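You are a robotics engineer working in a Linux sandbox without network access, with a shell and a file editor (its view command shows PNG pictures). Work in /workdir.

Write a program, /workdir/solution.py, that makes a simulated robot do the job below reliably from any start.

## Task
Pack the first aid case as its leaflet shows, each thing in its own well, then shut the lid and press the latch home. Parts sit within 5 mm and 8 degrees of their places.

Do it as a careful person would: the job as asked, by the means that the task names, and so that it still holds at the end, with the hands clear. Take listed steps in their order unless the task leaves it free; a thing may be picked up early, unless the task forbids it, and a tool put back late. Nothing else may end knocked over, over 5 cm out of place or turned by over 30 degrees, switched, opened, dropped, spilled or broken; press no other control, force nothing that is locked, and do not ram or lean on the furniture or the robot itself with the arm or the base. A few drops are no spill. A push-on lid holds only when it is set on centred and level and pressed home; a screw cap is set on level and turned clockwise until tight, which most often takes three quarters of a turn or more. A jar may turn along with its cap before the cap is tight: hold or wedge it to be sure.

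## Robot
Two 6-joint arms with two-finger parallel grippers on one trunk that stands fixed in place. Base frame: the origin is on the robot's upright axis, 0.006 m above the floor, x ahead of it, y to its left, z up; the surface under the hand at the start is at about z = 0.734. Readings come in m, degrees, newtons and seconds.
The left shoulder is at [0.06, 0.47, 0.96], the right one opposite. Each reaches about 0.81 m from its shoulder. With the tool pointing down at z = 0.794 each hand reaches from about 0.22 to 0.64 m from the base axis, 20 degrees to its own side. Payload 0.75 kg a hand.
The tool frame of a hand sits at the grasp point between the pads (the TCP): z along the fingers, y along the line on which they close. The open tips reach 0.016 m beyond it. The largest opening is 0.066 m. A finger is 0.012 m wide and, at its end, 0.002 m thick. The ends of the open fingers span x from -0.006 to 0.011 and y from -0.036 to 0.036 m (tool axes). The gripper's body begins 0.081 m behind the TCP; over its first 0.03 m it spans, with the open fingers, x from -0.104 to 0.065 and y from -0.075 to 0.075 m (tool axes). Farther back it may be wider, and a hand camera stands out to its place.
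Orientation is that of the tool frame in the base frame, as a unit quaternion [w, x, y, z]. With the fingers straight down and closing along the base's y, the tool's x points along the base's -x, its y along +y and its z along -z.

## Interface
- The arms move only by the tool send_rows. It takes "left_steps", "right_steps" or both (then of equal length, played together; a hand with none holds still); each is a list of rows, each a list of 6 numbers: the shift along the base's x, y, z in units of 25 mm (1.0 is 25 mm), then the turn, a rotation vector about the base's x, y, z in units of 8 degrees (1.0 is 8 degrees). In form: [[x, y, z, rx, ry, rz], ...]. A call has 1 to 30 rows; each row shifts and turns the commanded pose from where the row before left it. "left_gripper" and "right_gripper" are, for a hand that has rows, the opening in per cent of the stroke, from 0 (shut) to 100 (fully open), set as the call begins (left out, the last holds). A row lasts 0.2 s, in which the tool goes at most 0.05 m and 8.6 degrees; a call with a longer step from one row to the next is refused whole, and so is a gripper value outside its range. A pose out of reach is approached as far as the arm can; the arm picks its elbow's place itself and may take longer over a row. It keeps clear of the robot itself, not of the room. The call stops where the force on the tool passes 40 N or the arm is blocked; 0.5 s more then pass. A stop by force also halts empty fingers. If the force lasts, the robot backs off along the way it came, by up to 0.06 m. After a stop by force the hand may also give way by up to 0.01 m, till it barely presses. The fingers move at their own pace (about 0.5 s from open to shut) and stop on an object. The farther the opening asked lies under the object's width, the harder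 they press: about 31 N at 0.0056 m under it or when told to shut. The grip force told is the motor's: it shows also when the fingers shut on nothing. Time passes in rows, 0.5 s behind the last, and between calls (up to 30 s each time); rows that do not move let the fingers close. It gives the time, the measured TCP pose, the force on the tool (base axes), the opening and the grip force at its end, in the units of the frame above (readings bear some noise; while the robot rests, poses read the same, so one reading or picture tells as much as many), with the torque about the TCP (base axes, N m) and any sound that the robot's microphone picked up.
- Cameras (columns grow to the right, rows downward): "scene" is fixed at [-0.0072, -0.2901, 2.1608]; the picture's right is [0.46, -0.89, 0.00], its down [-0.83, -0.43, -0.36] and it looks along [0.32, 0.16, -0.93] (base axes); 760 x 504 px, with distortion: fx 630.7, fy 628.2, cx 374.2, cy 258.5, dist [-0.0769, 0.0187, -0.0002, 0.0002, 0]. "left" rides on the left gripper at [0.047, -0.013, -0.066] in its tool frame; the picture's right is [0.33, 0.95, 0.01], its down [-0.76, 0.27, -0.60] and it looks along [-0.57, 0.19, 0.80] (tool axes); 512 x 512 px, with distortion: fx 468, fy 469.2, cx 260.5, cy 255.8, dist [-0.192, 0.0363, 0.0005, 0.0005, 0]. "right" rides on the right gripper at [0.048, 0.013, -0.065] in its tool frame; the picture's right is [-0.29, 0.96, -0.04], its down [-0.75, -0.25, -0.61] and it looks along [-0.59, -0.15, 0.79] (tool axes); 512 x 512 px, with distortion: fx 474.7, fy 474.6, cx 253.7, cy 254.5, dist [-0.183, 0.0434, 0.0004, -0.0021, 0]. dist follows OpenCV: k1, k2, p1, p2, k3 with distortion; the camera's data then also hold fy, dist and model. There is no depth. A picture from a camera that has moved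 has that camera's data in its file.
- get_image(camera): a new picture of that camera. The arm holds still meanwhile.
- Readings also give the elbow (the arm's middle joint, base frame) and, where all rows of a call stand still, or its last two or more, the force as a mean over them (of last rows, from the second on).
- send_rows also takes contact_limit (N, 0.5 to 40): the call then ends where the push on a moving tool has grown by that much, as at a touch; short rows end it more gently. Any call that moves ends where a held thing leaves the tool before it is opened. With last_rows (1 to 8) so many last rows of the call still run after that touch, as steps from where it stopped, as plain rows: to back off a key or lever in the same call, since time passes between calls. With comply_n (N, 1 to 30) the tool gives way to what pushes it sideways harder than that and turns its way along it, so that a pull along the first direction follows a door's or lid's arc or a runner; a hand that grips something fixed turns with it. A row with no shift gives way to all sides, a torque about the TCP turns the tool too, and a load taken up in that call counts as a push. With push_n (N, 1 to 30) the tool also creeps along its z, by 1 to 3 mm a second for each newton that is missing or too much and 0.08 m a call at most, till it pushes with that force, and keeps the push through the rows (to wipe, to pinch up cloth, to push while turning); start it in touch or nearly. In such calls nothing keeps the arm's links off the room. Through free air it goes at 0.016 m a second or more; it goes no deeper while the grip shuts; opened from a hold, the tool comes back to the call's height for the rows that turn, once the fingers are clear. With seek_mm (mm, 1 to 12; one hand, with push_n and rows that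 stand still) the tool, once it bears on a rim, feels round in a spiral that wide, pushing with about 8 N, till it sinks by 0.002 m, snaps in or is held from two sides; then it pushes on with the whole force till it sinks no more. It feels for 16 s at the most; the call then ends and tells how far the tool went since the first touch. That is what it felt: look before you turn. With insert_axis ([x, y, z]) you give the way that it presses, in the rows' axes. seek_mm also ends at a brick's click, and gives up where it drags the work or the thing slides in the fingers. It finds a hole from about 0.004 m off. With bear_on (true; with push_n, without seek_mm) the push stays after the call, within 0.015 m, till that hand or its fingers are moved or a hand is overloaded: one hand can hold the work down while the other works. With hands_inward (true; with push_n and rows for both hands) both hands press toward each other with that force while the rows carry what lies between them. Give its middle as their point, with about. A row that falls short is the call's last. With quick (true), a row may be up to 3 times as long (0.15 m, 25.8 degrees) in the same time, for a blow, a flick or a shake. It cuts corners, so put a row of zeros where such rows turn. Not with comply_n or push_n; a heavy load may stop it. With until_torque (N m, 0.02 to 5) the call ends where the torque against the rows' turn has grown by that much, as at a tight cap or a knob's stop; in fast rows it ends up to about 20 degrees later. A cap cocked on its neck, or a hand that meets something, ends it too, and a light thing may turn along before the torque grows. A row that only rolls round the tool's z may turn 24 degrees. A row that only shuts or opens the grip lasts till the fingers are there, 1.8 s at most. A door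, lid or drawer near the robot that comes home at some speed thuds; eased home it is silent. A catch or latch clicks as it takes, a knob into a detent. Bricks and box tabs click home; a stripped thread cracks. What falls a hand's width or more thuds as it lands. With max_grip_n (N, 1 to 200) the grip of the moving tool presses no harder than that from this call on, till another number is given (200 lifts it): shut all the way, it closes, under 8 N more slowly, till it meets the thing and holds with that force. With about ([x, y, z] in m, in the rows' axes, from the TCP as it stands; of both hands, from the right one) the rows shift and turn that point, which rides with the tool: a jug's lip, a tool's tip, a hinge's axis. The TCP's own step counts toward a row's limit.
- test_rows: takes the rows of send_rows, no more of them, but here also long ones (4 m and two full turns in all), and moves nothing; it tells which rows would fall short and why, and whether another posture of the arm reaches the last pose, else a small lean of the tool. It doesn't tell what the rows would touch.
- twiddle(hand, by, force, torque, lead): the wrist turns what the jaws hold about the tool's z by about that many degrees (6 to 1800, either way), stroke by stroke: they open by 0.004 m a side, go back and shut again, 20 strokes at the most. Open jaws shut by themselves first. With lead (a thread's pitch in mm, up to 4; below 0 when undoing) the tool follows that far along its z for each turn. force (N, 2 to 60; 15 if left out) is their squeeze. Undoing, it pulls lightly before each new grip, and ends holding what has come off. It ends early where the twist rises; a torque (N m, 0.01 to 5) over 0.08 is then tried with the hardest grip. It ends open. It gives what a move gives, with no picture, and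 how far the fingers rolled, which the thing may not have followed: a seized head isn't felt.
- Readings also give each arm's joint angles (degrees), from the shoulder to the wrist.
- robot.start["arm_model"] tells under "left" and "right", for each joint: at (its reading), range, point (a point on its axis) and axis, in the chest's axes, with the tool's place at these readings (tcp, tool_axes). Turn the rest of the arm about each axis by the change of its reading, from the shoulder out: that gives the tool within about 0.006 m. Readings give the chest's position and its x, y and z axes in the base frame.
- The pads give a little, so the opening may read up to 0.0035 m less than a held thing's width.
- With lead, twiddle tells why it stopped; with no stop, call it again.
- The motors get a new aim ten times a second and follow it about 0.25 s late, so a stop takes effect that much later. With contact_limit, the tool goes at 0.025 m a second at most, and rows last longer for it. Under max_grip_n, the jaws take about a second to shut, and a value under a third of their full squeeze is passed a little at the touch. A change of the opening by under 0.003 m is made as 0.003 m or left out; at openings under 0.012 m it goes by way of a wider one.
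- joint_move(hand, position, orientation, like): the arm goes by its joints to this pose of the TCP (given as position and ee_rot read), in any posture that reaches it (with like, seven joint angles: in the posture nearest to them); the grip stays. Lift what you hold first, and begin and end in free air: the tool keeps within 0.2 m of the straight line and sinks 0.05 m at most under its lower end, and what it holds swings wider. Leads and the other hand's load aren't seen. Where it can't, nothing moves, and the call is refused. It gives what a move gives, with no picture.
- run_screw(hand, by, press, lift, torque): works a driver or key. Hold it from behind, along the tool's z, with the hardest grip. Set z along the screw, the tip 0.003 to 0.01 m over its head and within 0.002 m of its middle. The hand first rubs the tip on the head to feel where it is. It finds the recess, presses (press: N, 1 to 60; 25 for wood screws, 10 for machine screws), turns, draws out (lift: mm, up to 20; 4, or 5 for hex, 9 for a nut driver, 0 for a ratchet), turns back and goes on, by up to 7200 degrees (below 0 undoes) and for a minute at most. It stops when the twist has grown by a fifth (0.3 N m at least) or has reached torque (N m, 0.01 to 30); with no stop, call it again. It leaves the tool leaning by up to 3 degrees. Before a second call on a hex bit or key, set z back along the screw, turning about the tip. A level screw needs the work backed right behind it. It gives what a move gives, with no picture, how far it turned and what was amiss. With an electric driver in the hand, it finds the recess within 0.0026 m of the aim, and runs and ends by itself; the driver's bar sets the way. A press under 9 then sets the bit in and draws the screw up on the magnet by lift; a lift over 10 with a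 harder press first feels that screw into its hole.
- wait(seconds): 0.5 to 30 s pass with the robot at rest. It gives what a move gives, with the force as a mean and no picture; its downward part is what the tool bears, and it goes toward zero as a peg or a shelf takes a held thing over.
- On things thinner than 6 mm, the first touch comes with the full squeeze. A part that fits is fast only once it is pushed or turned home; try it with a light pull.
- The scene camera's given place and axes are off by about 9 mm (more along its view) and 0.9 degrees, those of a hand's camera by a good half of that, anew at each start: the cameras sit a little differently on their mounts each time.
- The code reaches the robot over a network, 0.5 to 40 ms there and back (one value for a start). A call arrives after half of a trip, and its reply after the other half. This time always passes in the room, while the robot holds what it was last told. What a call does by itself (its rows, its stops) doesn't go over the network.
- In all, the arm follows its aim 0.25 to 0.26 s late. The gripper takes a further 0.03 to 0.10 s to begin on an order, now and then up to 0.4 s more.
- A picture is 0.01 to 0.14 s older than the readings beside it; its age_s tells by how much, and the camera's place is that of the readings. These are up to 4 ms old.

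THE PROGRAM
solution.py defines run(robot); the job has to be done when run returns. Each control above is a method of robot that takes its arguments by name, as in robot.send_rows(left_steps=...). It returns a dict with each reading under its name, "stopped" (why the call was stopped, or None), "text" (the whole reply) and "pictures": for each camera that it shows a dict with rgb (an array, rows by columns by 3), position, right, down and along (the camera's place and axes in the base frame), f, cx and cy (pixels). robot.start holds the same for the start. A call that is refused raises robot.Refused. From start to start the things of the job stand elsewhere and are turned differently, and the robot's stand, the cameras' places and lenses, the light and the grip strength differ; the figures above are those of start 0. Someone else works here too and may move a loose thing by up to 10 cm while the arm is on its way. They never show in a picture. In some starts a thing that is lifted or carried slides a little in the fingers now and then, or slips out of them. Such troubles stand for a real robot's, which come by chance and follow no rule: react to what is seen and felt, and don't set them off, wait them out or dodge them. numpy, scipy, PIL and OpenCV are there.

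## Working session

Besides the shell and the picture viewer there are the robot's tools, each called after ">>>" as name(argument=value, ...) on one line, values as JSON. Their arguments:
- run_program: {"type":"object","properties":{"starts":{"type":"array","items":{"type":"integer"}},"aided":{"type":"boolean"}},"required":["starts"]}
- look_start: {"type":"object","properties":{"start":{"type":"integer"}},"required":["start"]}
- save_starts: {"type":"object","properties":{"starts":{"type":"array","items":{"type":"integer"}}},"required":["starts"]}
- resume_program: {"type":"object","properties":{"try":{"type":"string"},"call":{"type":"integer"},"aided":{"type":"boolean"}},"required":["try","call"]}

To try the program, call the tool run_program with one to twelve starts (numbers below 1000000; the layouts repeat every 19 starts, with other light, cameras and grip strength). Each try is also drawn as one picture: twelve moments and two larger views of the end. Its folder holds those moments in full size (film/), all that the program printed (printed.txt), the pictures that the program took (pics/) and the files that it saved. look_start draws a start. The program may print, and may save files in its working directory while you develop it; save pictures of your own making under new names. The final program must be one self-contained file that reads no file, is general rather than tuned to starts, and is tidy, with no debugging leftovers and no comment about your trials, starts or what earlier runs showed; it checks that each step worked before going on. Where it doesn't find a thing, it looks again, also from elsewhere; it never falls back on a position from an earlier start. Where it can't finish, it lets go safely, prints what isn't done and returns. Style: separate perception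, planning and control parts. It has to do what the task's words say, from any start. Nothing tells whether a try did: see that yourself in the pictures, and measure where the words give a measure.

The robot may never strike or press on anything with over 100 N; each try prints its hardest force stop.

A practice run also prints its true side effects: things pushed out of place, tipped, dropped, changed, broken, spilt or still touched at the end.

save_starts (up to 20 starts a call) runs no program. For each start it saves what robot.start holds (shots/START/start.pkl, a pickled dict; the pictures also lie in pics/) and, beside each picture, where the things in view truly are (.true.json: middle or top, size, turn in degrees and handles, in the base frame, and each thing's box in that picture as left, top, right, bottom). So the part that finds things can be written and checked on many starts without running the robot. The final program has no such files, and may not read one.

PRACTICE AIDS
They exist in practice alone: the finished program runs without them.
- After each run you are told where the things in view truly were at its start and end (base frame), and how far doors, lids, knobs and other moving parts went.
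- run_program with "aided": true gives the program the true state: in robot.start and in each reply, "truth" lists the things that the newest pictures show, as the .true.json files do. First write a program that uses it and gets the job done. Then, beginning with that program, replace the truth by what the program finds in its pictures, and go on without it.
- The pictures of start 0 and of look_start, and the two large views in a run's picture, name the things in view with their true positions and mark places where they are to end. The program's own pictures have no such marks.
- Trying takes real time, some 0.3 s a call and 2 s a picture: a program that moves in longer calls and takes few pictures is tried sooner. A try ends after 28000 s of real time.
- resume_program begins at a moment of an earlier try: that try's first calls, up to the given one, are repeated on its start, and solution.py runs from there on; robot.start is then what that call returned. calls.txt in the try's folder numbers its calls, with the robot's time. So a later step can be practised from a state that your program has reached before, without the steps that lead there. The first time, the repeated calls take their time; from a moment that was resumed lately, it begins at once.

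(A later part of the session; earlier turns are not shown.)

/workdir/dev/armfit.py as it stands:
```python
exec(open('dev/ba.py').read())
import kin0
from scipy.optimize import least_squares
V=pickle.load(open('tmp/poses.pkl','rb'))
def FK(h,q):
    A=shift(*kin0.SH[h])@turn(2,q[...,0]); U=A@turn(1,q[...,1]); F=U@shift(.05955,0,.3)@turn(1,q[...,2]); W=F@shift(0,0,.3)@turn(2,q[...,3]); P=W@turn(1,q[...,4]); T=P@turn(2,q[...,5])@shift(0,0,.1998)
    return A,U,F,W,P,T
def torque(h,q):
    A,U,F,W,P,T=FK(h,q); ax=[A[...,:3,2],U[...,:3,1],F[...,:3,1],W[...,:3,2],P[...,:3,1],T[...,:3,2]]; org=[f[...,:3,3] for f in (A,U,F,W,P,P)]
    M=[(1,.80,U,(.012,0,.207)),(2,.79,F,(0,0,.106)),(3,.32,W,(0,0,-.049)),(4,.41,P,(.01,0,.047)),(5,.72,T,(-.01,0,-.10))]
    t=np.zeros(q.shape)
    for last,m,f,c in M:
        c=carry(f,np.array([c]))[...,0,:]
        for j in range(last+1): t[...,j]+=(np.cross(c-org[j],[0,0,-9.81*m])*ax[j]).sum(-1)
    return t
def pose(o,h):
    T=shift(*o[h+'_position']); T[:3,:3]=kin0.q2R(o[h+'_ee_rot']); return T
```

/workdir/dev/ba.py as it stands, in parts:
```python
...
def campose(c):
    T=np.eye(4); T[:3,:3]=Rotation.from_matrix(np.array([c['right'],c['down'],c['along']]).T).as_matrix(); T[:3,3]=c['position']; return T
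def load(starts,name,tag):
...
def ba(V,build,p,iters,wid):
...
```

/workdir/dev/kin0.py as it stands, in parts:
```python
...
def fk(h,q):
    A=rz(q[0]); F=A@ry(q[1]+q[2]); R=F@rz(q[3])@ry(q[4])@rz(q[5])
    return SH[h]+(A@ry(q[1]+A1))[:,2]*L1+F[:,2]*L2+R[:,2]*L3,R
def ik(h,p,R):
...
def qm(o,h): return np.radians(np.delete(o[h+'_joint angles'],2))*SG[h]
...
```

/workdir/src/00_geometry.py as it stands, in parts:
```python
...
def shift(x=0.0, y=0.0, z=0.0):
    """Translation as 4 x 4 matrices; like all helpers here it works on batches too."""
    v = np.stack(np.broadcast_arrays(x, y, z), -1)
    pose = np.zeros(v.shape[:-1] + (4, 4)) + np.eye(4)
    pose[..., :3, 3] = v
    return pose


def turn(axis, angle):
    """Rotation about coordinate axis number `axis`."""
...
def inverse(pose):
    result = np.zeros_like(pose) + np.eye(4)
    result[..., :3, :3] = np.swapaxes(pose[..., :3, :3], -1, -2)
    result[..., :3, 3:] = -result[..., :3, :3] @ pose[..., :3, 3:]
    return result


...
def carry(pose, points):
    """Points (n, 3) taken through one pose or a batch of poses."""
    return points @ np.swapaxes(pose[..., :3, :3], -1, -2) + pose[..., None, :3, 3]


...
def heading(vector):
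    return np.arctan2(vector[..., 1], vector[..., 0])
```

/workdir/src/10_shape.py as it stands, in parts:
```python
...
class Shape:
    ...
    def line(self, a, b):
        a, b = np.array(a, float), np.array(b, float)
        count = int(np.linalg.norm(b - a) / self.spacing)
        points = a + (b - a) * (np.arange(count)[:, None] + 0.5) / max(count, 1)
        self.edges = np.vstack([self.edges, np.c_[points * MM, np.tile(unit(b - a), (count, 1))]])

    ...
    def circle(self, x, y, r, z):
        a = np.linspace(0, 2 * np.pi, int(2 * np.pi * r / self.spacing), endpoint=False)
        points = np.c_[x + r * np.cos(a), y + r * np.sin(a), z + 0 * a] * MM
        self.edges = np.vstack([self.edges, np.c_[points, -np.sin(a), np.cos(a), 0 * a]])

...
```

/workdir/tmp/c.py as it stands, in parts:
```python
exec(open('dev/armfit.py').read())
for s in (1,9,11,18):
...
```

View /workdir/tmp/v.png

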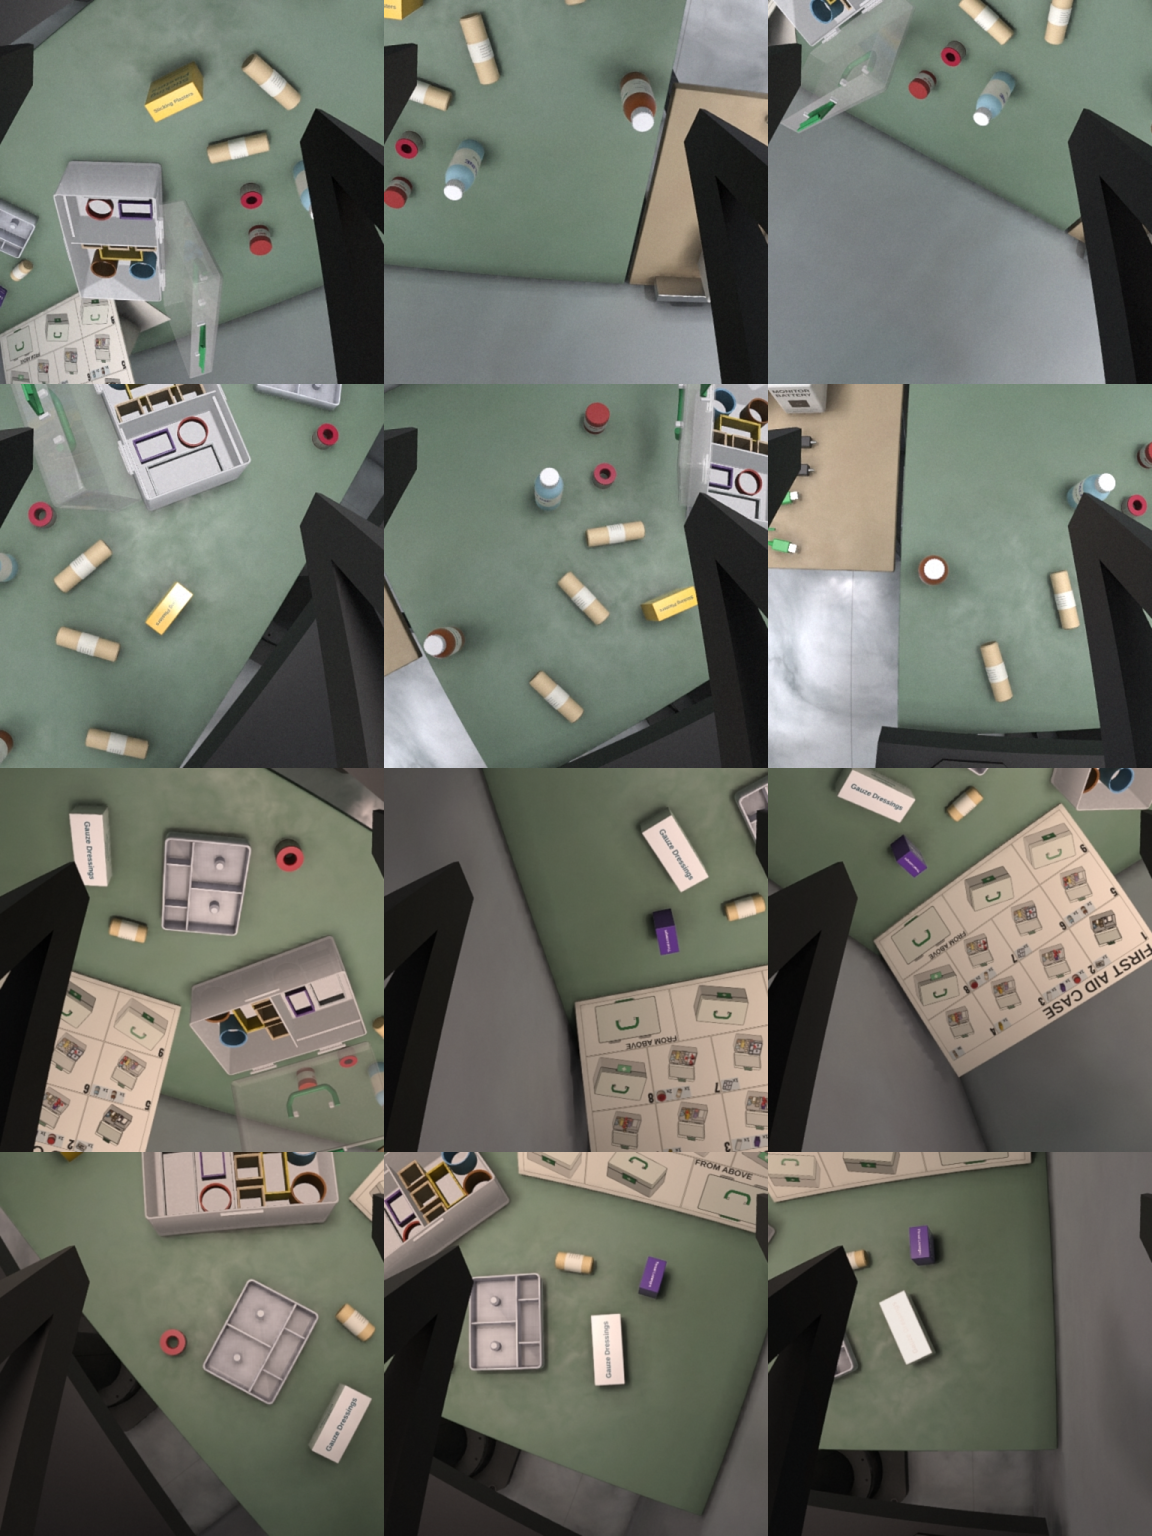

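```bash
cd /workdir; python3 -c "import matplotlib; print(matplotlib.__version__)"; cat > tmp/a.py <<'E'
exec(open('dev/armfit.py').read())
D={}
for s in (19,21,23,25,29,31,32,35,36):
    st,log=pickle.load(open(f'runs/006_start{s}/log.pkl','rb'))
    M=[l for l in log if l['kind']=='both']
    for h in ('left','right'):
        c=np.degrees([l['cmd'][h] for l in M]); q=np.degrees([kin0.qm(l['o'],h) for l in M]); 
        q2=np.degrees([kin0.ik(h,np.array(l['o'][h+'_position']),kin0.q2R(l['o'][h+'_ee_rot'])) for l in M])
        D[s,h]=(c,q,q2)
pickle.dump(D,open('tmp/servo.pkl','wb'))
print(np.std(q-q2,0), np.mean(q-q2,0))
W=230
rows=[]
for key in list(D)[:6]:
    c,q,_=D[key]; row=[]
    for j in range(6):
        im=np.full((W,W,3),255,np.uint8)
        for g in np.arange(-5,6):
            cv2.line(im,(int(W/2+g*22),0),(int(W/2+g*22),W),(220,220,220) if g else (0,0,0)); cv2.line(im,(0,int(W/2+g*35)),(W,int(W/2+g*35)),(220,220,220) if g else (0,0,0))
        e=q[8:,j]-c[8:,j]; m=(np.percentile(e,90)+np.percentile(e,10))/2
        for k in range(8,len(c)):
            x=c[k,j]+m-q[k-1,j]; y=c[k,j]+m-q[k,j]
            cv2.circle(im,(int(W/2+x*22),int(W/2-y*70)),2,[(255,0,0),(0,160,0),(0,0,255)][(k-8)%3],-1)
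        cv2.putText(im,f'{key} j{j} {m:.2f}',(3,12),0,.4,(0,0,0)); cv2.rectangle(im,(0,0),(W,W),(0,0,0)); row.append(im)
    rows.append(np.hstack(row))
cv2.imwrite('tmp/v.png',np.vstack(rows))
E
python3 tmp/a.py
```

```text
[0.05250368 0.06411727 0.10572127 0.06538296 0.09798893 0.05860164] [-0.00139193  0.0117768  -0.005574    0.00327205  0.03269907 -0.05582001]Traceback (most recent call last):
  File "<string>", line 1, in <module>
    import matplotlib; print(matplotlib.__version__)
    ^^^^^^^^^^^^^^^^^
ModuleNotFoundError: No module named 'matplotlib'
```

View /workdir/tmp/v.png

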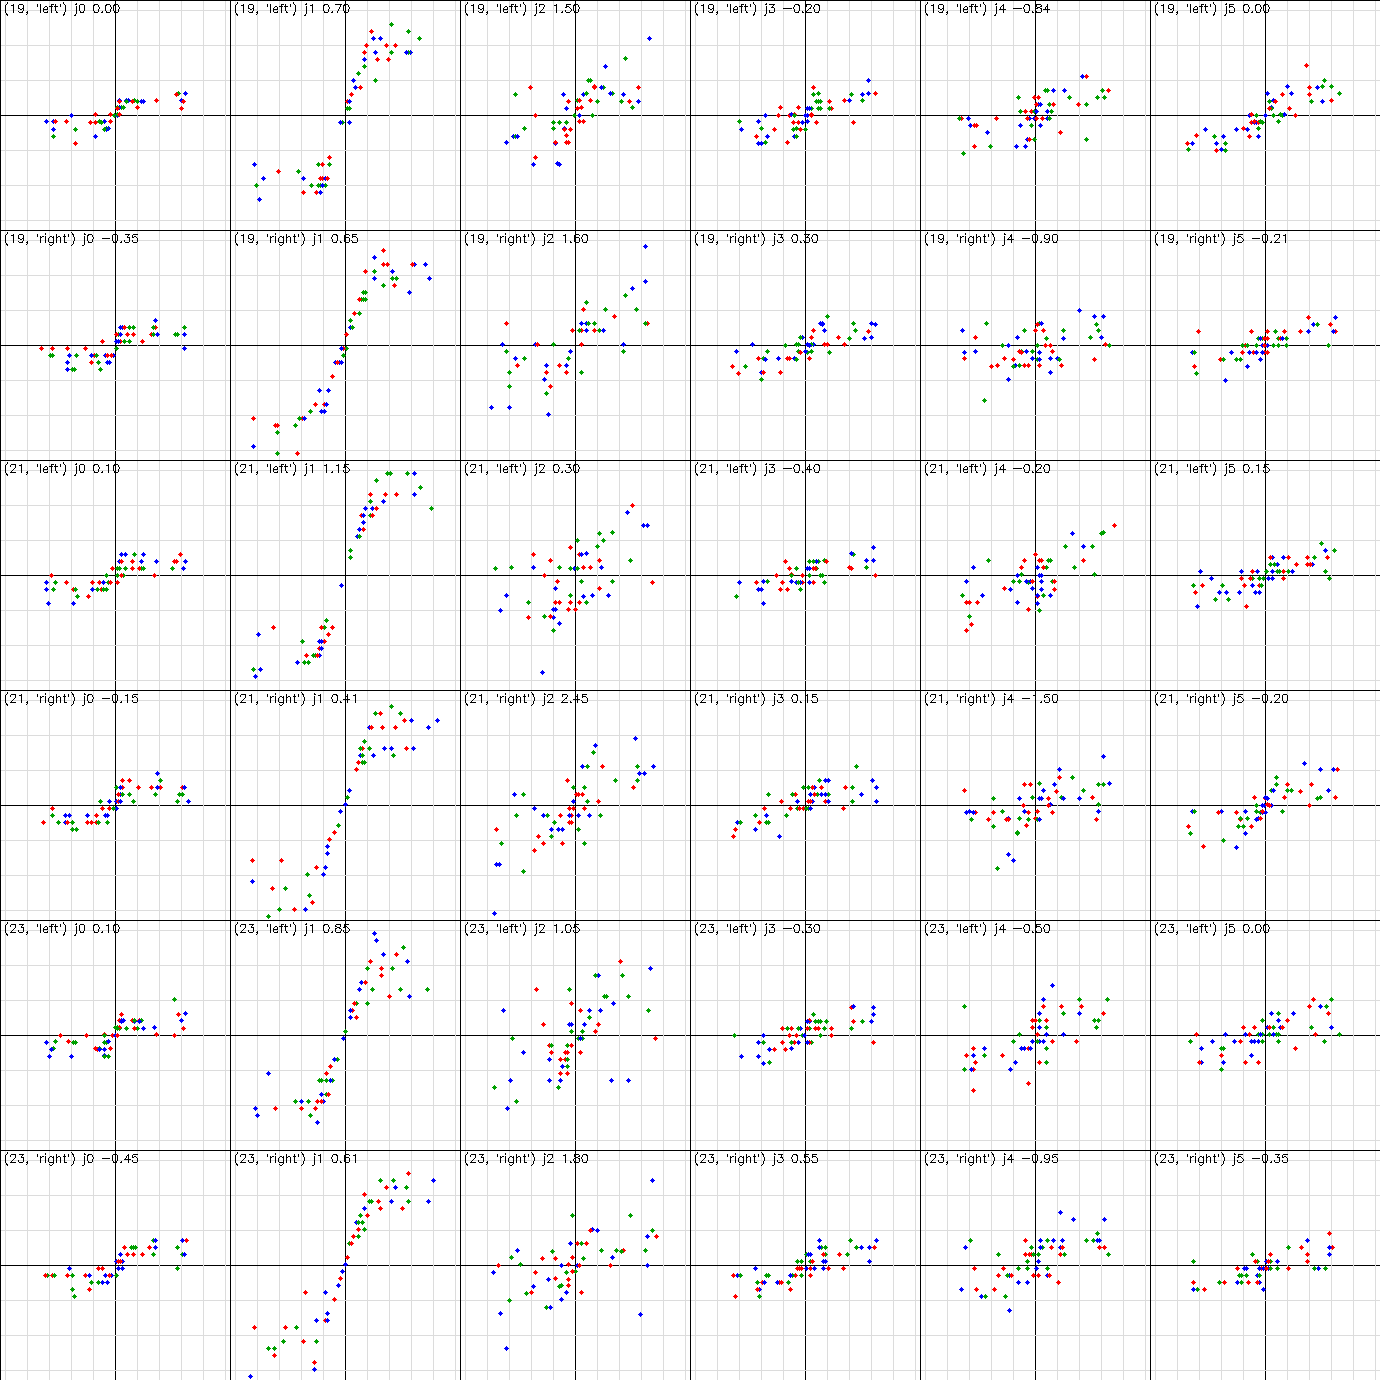

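```bash
cd /workdir && cat > tmp/a.py <<'E'
exec(open('dev/armfit.py').read())
st,log=pickle.load(open('runs/005_start1/log.pkl','rb'))
print([l for l in log if l['kind']=='move'][3]['o']['text'])
D=pickle.load(open('tmp/servo.pkl','rb'))
W=230; rows=[]
for key in list(D):
    c,q,q2=D[key]; h=key[1]; q=(q+q2)/2
    P=[kin0.fk(h,np.radians(x)) for x in c]; tau=torque(h,np.radians(q))
    def model(p):
        cc=np.degrees([kin0.ik(h,a+p[:3]*1e-3,R) for a,R in P])
        eq=cc+tau*np.r_[0,p[3:7],0]
        fr=p[7:13]
        pred=np.clip(q[:-1],eq[1:]-fr,eq[1:]+fr)
        return eq,pred
    r=least_squares(lambda p:np.r_[(model(p)[1]-q[1:]).ravel(),.01*p[:3]],np.r_[0,0,0,.18,.04,.6,.3,.2,1.1,.4,.2,.2,.2],loss='soft_l1',f_scale=.2)
    eq,pred=model(r.x); print(key,r.x.round(2),(pred-q[1:])[8:].std(0).round(2))
    row=[]
    for j in range(6):
        im=np.full((W,W,3),255,np.uint8)
        for g in np.arange(-5,6):
            cv2.line(im,(int(W/2+g*22),0),(int(W/2+g*22),W),(220,220,220) if g else (0,0,0)); cv2.line(im,(0,int(W/2+g*35)),(W,int(W/2+g*35)),(220,220,220) if g else (0,0,0))
        for k in range(8,len(c)):
            x=eq[k,j]-q[k-1,j]; y=eq[k,j]-q[k,j]
            cv2.circle(im,(int(W/2+x*22),int(W/2-y*70)),2,[(255,0,0),(0,160,0),(0,0,255)][(k-8)%3],-1)
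        cv2.putText(im,f'{key} j{j}',(3,12),0,.4,(0,0,0)); cv2.rectangle(im,(0,0),(W,W),(0,0,0)); row.append(im)
    rows.append(np.hstack(row))
cv2.imwrite('tmp/v.png',np.vstack(rows[:4]))
E
OMP_NUM_THREADS=1 python3 tmp/a.py
```

```text
clock: 7.6
left_position: [0.245, 0.4679, 1.2508]
left_ee_rot: [0.254, 0.001, 0.967, -0.004]
left_force: [5.4, 2.5, 10.5]
left_ft_torque: [-0.04, 0.29, -0.07]
left_width: 0.066
left_gripper_force: 0.0
left_joint angles: [0.4, -38.8, 0.0, 88.6, 0.2, 100.9, 0.4]
left_elbow: [-0.0818, 0.4709, 1.2312]
right_position: [0.2453, -0.4701, 1.2474]
right_ee_rot: [0.253, -0.002, 0.968, 0.001]
right_force: [3.6, 1.8, 9.2]
right_ft_torque: [-0.04, 0.21, -0.11]
right_width: 0.066
right_gripper_force: 0.1
right_joint angles: [-0.5, -39.2, 0.0, 89.6, 0.4, 100.3, -0.5]
right_elbow: [-0.0831, -0.4691, 1.23]
right joints allow a turn about the tool's z of: [170.0, -170.0]
chest position: [-0.0001, -0.0001, 0.96]
chest axes: [[1.0, 0.0, 0.0], [0.0, 1.0, 0.0], [0.0, 0.0, 1.0]]
(19, 'left') [-2.   -0.09 -3.05  0.19 -0.11 -0.78  1.01  0.18  1.01  0.27  0.2   0.19  0.23] [0.08 0.13 0.25 0.16 0.21 0.16]
(19, 'right') [-1.32 -1.89 -2.7   0.16  0.   -0.9   0.24  0.18  1.08  0.28  0.25  0.12  0.17] [0.1  0.16 0.3  0.17 0.23 0.16]
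(21, 'left') [-2.51  0.88 -0.08  0.22 -0.14 -1.61  1.04  0.18  1.21  0.31  0.39  0.16  0.15] [0.1  0.16 0.39 0.26 0.27 0.13]
(21, 'right') [-2.03 -1.11 -5.1   0.2  -0.07  0.78  0.64  0.21  1.12  0.31  0.16  0.17  0.23] [0.11 0.17 0.31 0.15 0.25 0.14]
(23, 'left') [-0.24  0.25 -2.96  0.15 -0.03 -1.03  1.57  0.19  0.97  0.35  0.3   0.21  0.14] [0.1  0.2  0.4  0.21 0.24 0.18]
(23, 'right') [-0.36 -2.57 -4.45  0.15 -0.02 -1.6   0.92  0.21  1.06  0.24  0.57  0.18  0.15] [0.11 0.21 0.35 0.34 0.24 0.13]
(25, 'left') [-0.68  0.77 -0.25  0.17 -0.07 -1.37  1.08  0.18  1.06  0.3   0.41  0.11  0.22] [0.08 0.17 0.29 0.26 0.23 0.15]
(25, 'right') [-1.45 -1.19 -3.74  0.18 -0.07 -1.57  0.74  0.19  1.07  0.36  0.22  0.15  0.23] [0.07 0.15 0.26 0.16 0.24 0.13]
(29, 'left') [-0.86  0.33 -3.82  0.18 -0.11 -0.07  1.31  0.17  1.14  0.27  0.27  0.18  0.18] [0.07 0.14 0.28 0.17 0.24 0.14]
(29, 'right') [-2.01 -1.1  -2.24  0.2  -0.1  -1.69  0.84  0.15  1.08  0.35  0.23  0.21  0.19] [0.09 0.16 0.27 0.15 0.23 0.13]
(31, 'left') [-1.69 -0.75 -2.01  0.22 -0.24 -1.5   2.32  0.23  1.12  0.27  0.34  0.25  0.21] [0.1  0.21 0.33 0.19 0.25 0.13]
(31, 'right') [-0.13 -1.8  -4.62  0.14 -0.03 -1.28  1.17  0.19  1.    0.29  0.24  0.18  0.16] [0.11 0.18 0.38 0.17 0.27 0.15]
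(32, 'left') [-0.62  1.73 -3.15  0.14 -0.   -1.85  0.84  0.16  0.94  0.28  0.37  0.18  0.14] [0.08 0.13 0.3  0.22 0.24 0.14]
(32, 'right') [-0.04 -1.12 -3.24  0.15 -0.06 -3.19  1.06  0.17  1.16  0.23  0.42  0.15  0.18] [0.08 0.13 0.24 0.25 0.22 0.13]
(35, 'left') [-1.49  1.5  -2.03  0.17  0.01 -2.22 -0.1   0.16  1.09  0.32  0.51  0.22  0.15] [0.09 0.15 0.3  0.31 0.22 0.13]
(35, 'right') [-1.95 -1.37 -0.95  0.2  -0.09 -3.97  0.3   0.17  1.17  0.22  0.37  0.21  0.19] [0.09 0.16 0.31 0.25 0.27 0.12]
(36, 'left') [-2.41  0.75 -1.97  0.18 -0.07 -0.87  0.6   0.19  0.99  0.29  0.34  0.22  0.15] [0.09 0.16 0.28 0.23 0.23 0.15]
(36, 'right') [-1.1  -2.05 -3.4   0.17 -0.04 -1.29  0.72  0.17  1.16  0.21  0.19  0.18  0.21] [0.08 0.17 0.31 0.16 0.26 0.12]
```

View /workdir/tmp/v.png

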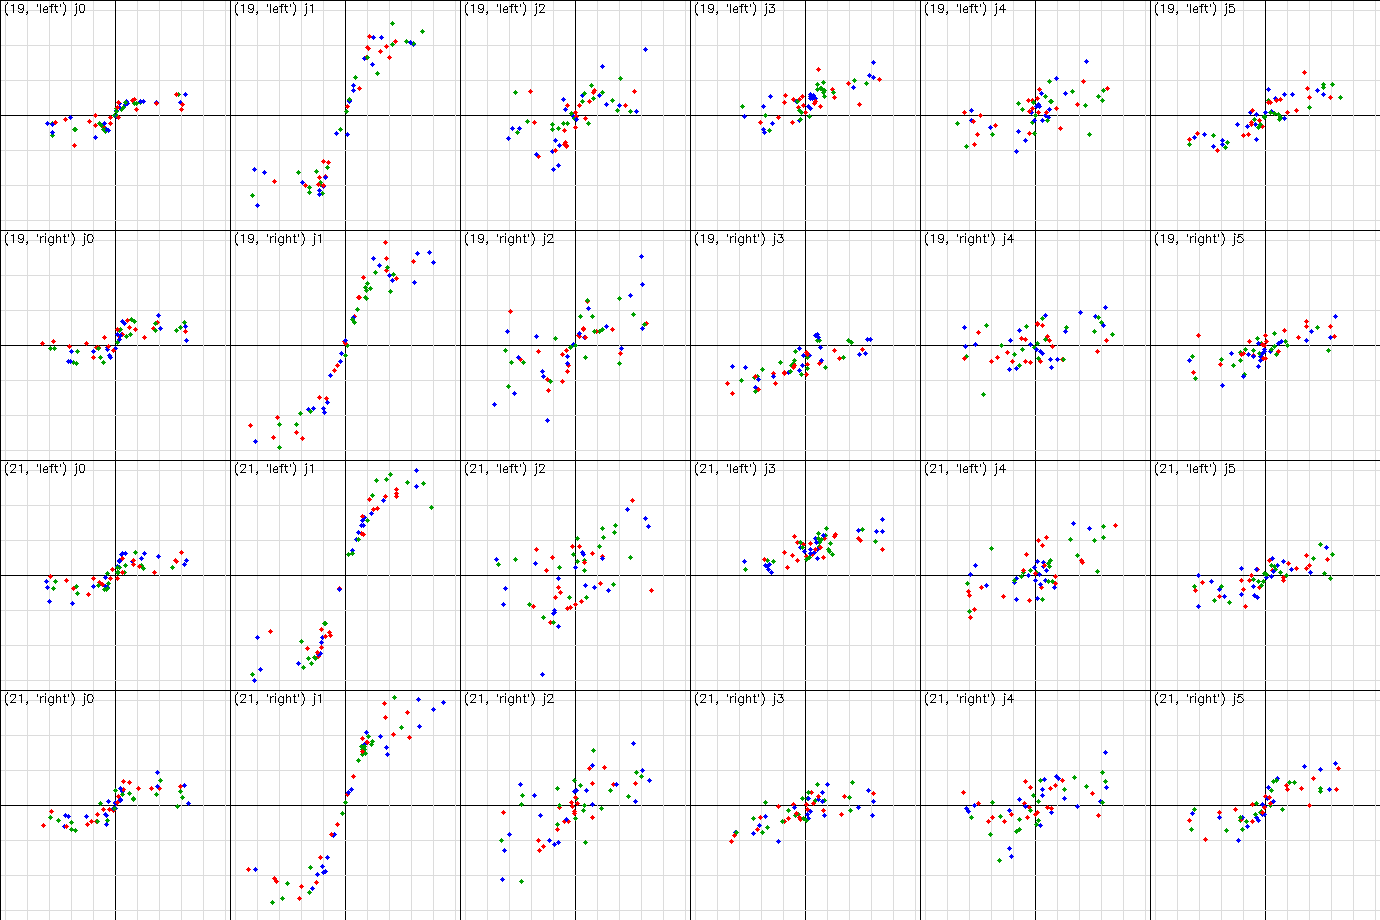

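```bash
cd /workdir && cat > tmp/a.py <<'E'
exec(open('dev/armfit.py').read())
D=pickle.load(open('tmp/servo.pkl','rb'))
RES=[];XX=[]
for key in list(D):
    c,q,q2=D[key]; h=key[1]; q=q2
    P=[kin0.fk(h,np.radians(x)) for x in c]; tau=torque(h,np.radians(q))
    def model(p):
        cc=np.degrees([kin0.ik(h,a+p[:3]*1e-3,R) for a,R in P])
        eq=cc+p[3:9]+tau*[0,.18,.04,.6,.3,0]
        fr=p[9:15]
        pred=np.clip(q[:-1],eq[1:]-fr,eq[1:]+fr)
        return eq,pred
    r=least_squares(lambda p:np.r_[(model(p)[1]-q[1:])[7:].ravel(),.1*p[:3]],np.r_[np.zeros(9),.2,1.1,.4,.2,.2,.2],loss='soft_l1',f_scale=.2)
    eq,pred=model(r.x)
    A=FK(h,np.radians(pred))[-1]; B=FK(h,np.radians(q[1:]))[-1]
    d=(B-A)[8:,:3,3]*1e3
    print(key,r.x[9:].round(2),(pred-q[1:])[8:].std(0).round(2),d.std(0).round(2))
    RES.append(np.c_[(q[1:]-pred)[8:],d]); XX.append(np.c_[np.diff(c,axis=0)[8:],np.diff(c,axis=0)[7:-1],(q[1:]-pred)[7:-1]])
R=np.vstack(RES);X=np.vstack(XX); print(np.corrcoef(R.T).round(2))
w=np.linalg.lstsq(X,R,rcond=None)[0]; print(w.round(2)); print(R.std(0).round(2),(R-X@w).std(0).round(2))
for k in range(3): print(k,np.vstack([r[(k+2)%3::3] for r in RES]).std(0).round(2))
E
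OMP_NUM_THREADS=1 python3 tmp/a.py
```

```text
(19, 'left') [0.16 0.98 0.27 0.16 0.16 0.23] [0.08 0.13 0.24 0.14 0.21 0.16] [0.65 0.66 1.26]
(19, 'right') [0.16 1.09 0.29 0.14 0.09 0.13] [0.1  0.16 0.32 0.16 0.24 0.16] [0.74 0.61 1.55]
(21, 'left') [0.17 1.14 0.31 0.11 0.16 0.17] [0.1  0.17 0.38 0.13 0.26 0.15] [0.78 0.69 1.71]
(21, 'right') [0.18 1.11 0.33 0.14 0.17 0.25] [0.1  0.18 0.31 0.16 0.24 0.14] [0.68 0.7  1.77]
(23, 'left') [0.16 0.95 0.4  0.11 0.26 0.15] [0.09 0.2  0.4  0.13 0.26 0.18] [0.68 0.72 1.46]
(23, 'right') [0.19 1.07 0.26 0.17 0.17 0.11] [0.1  0.21 0.35 0.13 0.24 0.14] [0.81 0.75 1.42]
(25, 'left') [0.16 1.04 0.36 0.13 0.12 0.24] [0.09 0.16 0.26 0.14 0.24 0.16] [0.54 0.57 1.24]
(25, 'right') [0.18 1.07 0.37 0.12 0.14 0.21] [0.07 0.17 0.25 0.14 0.23 0.14] [0.58 0.52 1.36]
(29, 'left') [ 0.15  1.12  0.25  0.16 -1.76  0.18] [0.08 0.15 0.29 0.15 0.28 0.15] [0.78 0.53 1.32]
(29, 'right') [0.12 1.08 0.37 0.16 0.23 0.16] [0.08 0.18 0.29 0.14 0.23 0.13] [0.67 0.54 1.35]
(31, 'left') [0.18 1.1  0.28 0.17 0.25 0.21] [0.1  0.21 0.33 0.11 0.24 0.12] [0.75 0.7  1.34]
(31, 'right') [0.16 1.   0.27 0.16 0.19 0.13] [0.11 0.18 0.38 0.16 0.27 0.16] [0.72 0.85 1.34]
(32, 'left') [0.13 0.94 0.32 0.16 0.18 0.14] [0.08 0.13 0.29 0.14 0.23 0.15] [0.59 0.54 1.42]
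(32, 'right') [0.15 1.17 0.22 0.17 0.15 0.15] [0.08 0.14 0.25 0.14 0.2  0.13] [0.63 0.58 1.49]
(35, 'left') [0.15 1.09 0.35 0.13 0.19 0.16] [0.09 0.15 0.3  0.14 0.23 0.14] [0.62 0.58 1.34]
(35, 'right') [0.15 1.19 0.23 0.11 0.21 0.17] [0.08 0.18 0.31 0.14 0.28 0.13] [0.73 0.53 1.5 ]
(36, 'left') [0.18 0.96 0.27 0.08 0.19 0.14] [0.09 0.16 0.27 0.15 0.23 0.15] [0.62 0.58 1.36]
(36, 'right') [ 0.14  1.16 -0.97  0.08  0.18  0.19] [0.07 0.18 0.39 0.14 0.27 0.12] [0.88 0.48 1.93]
[[ 1.   -0.08  0.05 -0.52 -0.08  0.32  0.01  0.75  0.03]
 [-0.08  1.   -0.56  0.    0.54 -0.06  0.52 -0.1  -0.32]
 [ 0.05 -0.56  1.    0.01 -0.68  0.01 -0.26  0.06 -0.6 ]
 [-0.52  0.    0.01  1.    0.   -0.26 -0.01  0.18 -0.02]
 [-0.08  0.54 -0.68  0.    1.   -0.02 -0.34 -0.09  0.19]
 [ 0.32 -0.06  0.01 -0.26 -0.02  1.   -0.02  0.17  0.04]
 [ 0.01  0.52 -0.26 -0.01 -0.34 -0.02  1.   -0.01 -0.12]
 [ 0.75 -0.1   0.06  0.18 -0.09  0.17 -0.01  1.    0.02]
 [ 0.03 -0.32 -0.6  -0.02  0.19  0.04 -0.12  0.02  1.  ]]
[[-0.    0.   -0.01 -0.    0.    0.01  0.02 -0.03 -0.01]
 [ 0.   -0.02  0.03  0.   -0.03  0.01 -0.01  0.02  0.03]
 [ 0.    0.   -0.03 -0.   -0.01 -0.    0.1   0.01  0.14]
 [ 0.01 -0.01  0.01 -0.02 -0.02  0.01  0.02  0.01  0.02]
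 [ 0.   -0.01  0.02 -0.01 -0.03 -0.01  0.05  0.01 -0.02]
 [ 0.    0.01  0.   -0.01  0.   -0.02  0.01 -0.01 -0.07]
 [ 0.01  0.    0.01  0.   -0.   -0.01 -0.    0.07 -0.08]
 [-0.    0.02 -0.01 -0.    0.   -0.    0.07 -0.02 -0.06]
 [ 0.   -0.   -0.    0.    0.01 -0.   -0.04  0.01  0.  ]
 [-0.    0.   -0.    0.   -0.   -0.    0.01  0.   -0.02]
 [ 0.    0.01 -0.01 -0.    0.01 -0.01  0.01  0.01 -0.03]
 [ 0.   -0.    0.   -0.   -0.01 -0.    0.01 -0.    0.01]
 [ 0.1   0.02 -0.02  0.    0.15  0.14 -0.34  0.83 -0.16]
 [ 0.01 -0.04 -0.04 -0.03  0.    0.05 -0.11 -0.03  0.55]
 [ 0.03 -0.02  0.07 -0.02 -0.05  0.02  0.01  0.14 -0.16]
 [ 0.04 -0.02 -0.08 -0.03  0.06  0.01 -0.14  0.23  0.52]
 [ 0.03 -0.02  0.01 -0.04 -0.    0.01 -0.04  0.11  0.09]
 [-0.01 -0.01  0.02  0.01 -0.07 -0.12  0.17 -0.05  0.  ]]
[0.09 0.17 0.32 0.14 0.25 0.15 0.7  0.63 1.47] [0.09 0.16 0.31 0.14 0.23 0.14 0.66 0.61 1.43]
0 [0.1  0.19 0.38 0.15 0.26 0.14 0.69 0.64 1.6 ]
1 [0.09 0.16 0.28 0.14 0.24 0.15 0.69 0.62 1.37]
2 [0.08 0.16 0.28 0.14 0.24 0.15 0.7  0.62 1.42]
```

```bash
cd /workdir; cat > dev/data.py <<'E'
import glob
def all_pics(pats=('runs/005_*','runs/006_*','runs/004_*')):
    for pat in pats:
        for d in sorted(glob.glob('/workdir/'+pat)):
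            s=int(d.split('start')[-1]); st,log=pickle.load(open(d+'/log.pkl','rb'))
            for i,l in enumerate(log):
                if l['kind']=='pic' and l['h']!='scene': yield s,i,st,l
def truth_pose(t):
    if 'corners' in t:
        c=np.array(t['corners']); e=[c[1]-c[0]+c[2]-c[3],c[2]-c[1]+c[3]-c[0]]; a=max(e,key=np.linalg.norm); L=np.linalg.norm(a)/2
        return shift(*t['centre'])@turn(2,heading(a))@turn(1,np.pi/2)@shift(0,0,-L/2)
    return shift(t['centre'][0],t['centre'][1],t['foot_top_z'][0])@turn(2,t['yaw']*DEG)
def truths(s):
    T={}
    for c in('scene','left','right'):
        for t in json.load(open(f'/workdir/shots/{s%19}/pics/000_{c}.true.json'))['things']: T[t['name'],tuple(t['centre'])]=t
    return list(T.values())
E
cat > tmp/a.py <<'E'
exec(open('dev/ba.py').read()); exec(open('dev/data.py').read())
best={}
for s,i,st,l in all_pics():
    C=campose(l['pic']); p=l['pic']
    for t in st['truth']:
        x=carry(inverse(C),np.array([t['centre']]))[0]
        if x[2]<.05: continue
        u=x[:2]/x[2]*p['f']+[p['cx'],p['cy']]; r=p['f']/x[2]*(.11 if 'tray' in t['name'] else .075 if any(k in t['name'] for k in('long','bottle','white','yellow','latch')) else .05)
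        if u.min()>r*.7 and u.max()<512-r*.7:
            im=cv2.warpAffine(p['rgb'],np.array([[r/110,0,u[0]-r],[0,r/110,u[1]-r]]),(220,220),flags=cv2.WARP_INVERSE_MAP|cv2.INTER_CUBIC)
            if (im[60:160,60:160].max(2)<35).mean()<.1: best.setdefault(t['name'],[]).append((x[2],s,i,im))
rows=[]
for n,v in best.items():
    if 'case' in n or 'tray' in n: continue
    v.sort(key=lambda a:a[0]); print(n,len(v),[(round(a[0],2),a[1],a[2]) for a in v[:3]]); rows.append(np.hstack([a[3] for a in v[:3]]))
rows+=[rows[0]*0]*(len(rows)%2)
cv2.imwrite('tmp/v.png',np.vstack([np.hstack(rows[k:k+2]) for k in range(0,len(rows),2)])[...,::-1])
E
OMP_NUM_THREADS=1 python3 tmp/a.py
```

```text
Traceback (most recent call last):
  File "/workdir/tmp/a.py", line 5, in <module>
    for t in st['truth']:
             ~~^^^^^^^^^
KeyError: 'truth'
```

View /workdir/tmp/v.png

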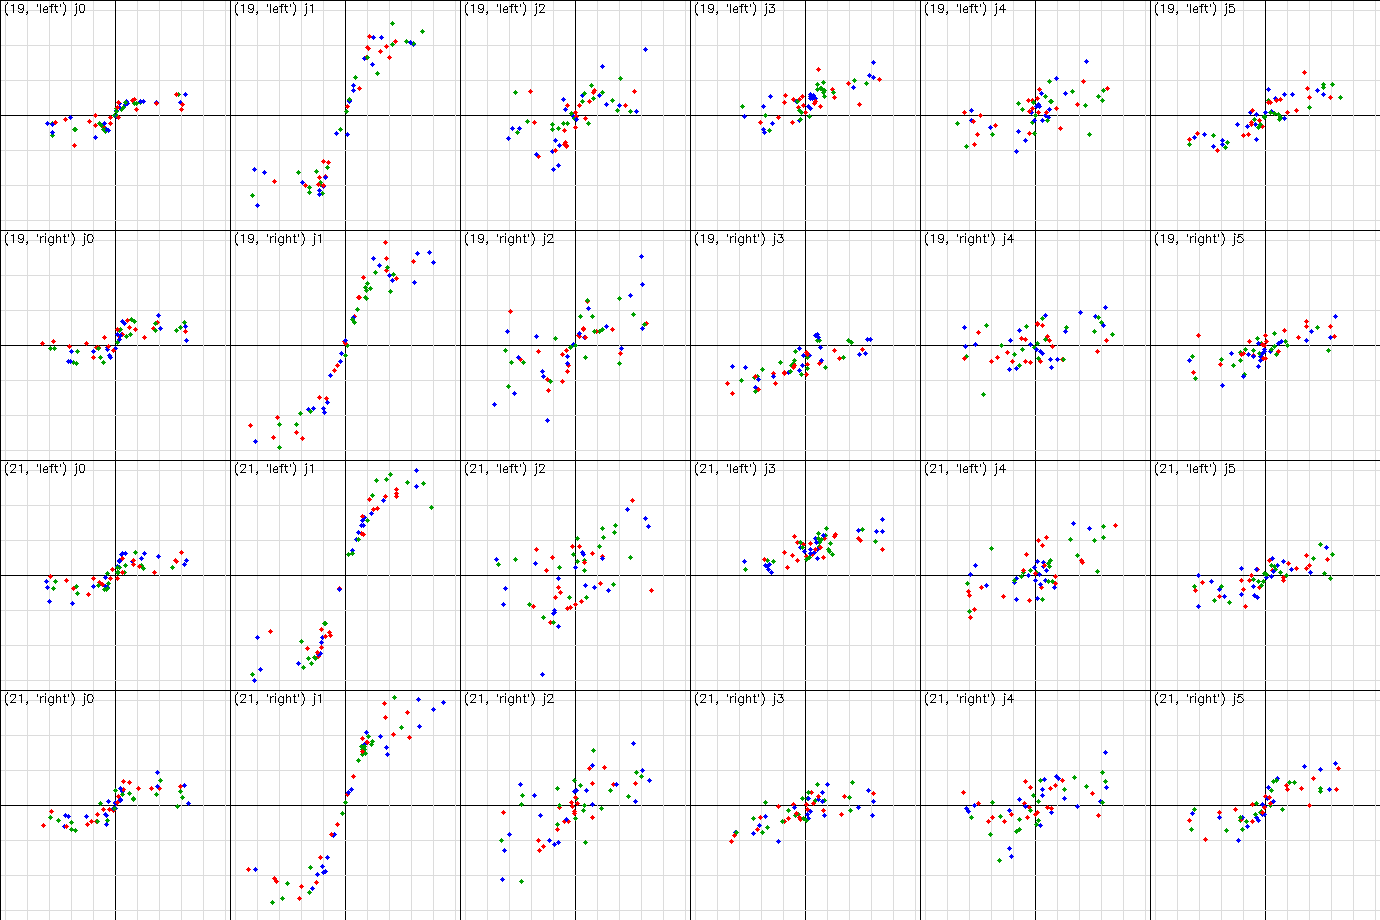

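```bash
cd /workdir && sed -i "s/for t in st\['truth'\]:/for t in truths(s):/" tmp/a.py && sed -i "s/^def truths/import functools\n@functools.cache\ndef truths/" dev/data.py && OMP_NUM_THREADS=1 python3 tmp/a.py
```

```text
plaster tape reel 196 [(np.float64(0.3), 9, 18), (np.float64(0.3), 11, 143), (np.float64(0.31), 9, 36)]
red balm pot 81 [(np.float64(0.3), 1, 98), (np.float64(0.31), 1, 96), (np.float64(0.33), 1, 142)]
yellow plaster carton 54 [(np.float64(0.3), 9, 18), (np.float64(0.31), 1, 14), (np.float64(0.34), 9, 42)]
white dressing carton 41 [(np.float64(0.36), 18, 135), (np.float64(0.49), 29, 6), (np.float64(0.49), 29, 3)]
green latch 32 [(np.float64(0.26), 18, 67), (np.float64(0.29), 1, 72), (np.float64(0.31), 1, 70)]
small saline bottle 51 [(np.float64(0.32), 11, 47), (np.float64(0.32), 11, 121), (np.float64(0.35), 11, 105)]
long crepe bandage 131 [(np.float64(0.37), 18, 11), (np.float64(0.38), 11, 117), (np.float64(0.4), 11, 121)]
short crepe bandage 78 [(np.float64(0.4), 18, 27), (np.float64(0.4), 18, 51), (np.float64(0.41), 9, 112)]
purple lozenge carton 51 [(np.float64(0.33), 9, 18), (np.float64(0.36), 9, 48), (np.float64(0.38), 9, 8)]
small antiseptic bottle 37 [(np.float64(0.48), 23, 2), (np.float64(0.51), 27, 21), (np.float64(0.51), 27, 5)]
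```

```bash
cd /workdir && cat > tmp/a.py <<'E'
exec(open('dev/ba.py').read()); exec(open('dev/data.py').read())
V=load((1,9,11,18),'lift out tray','tray'); print(len(V))
cv2.imwrite('tmp/w.png',np.vstack([np.hstack([V[k]['pic'].raw[24:-24,24:-24] for k in r]) for r in ((0,2,4),(7,14,21))])[...,::-1])
E
python3 tmp/a.py
```

```text
24
```

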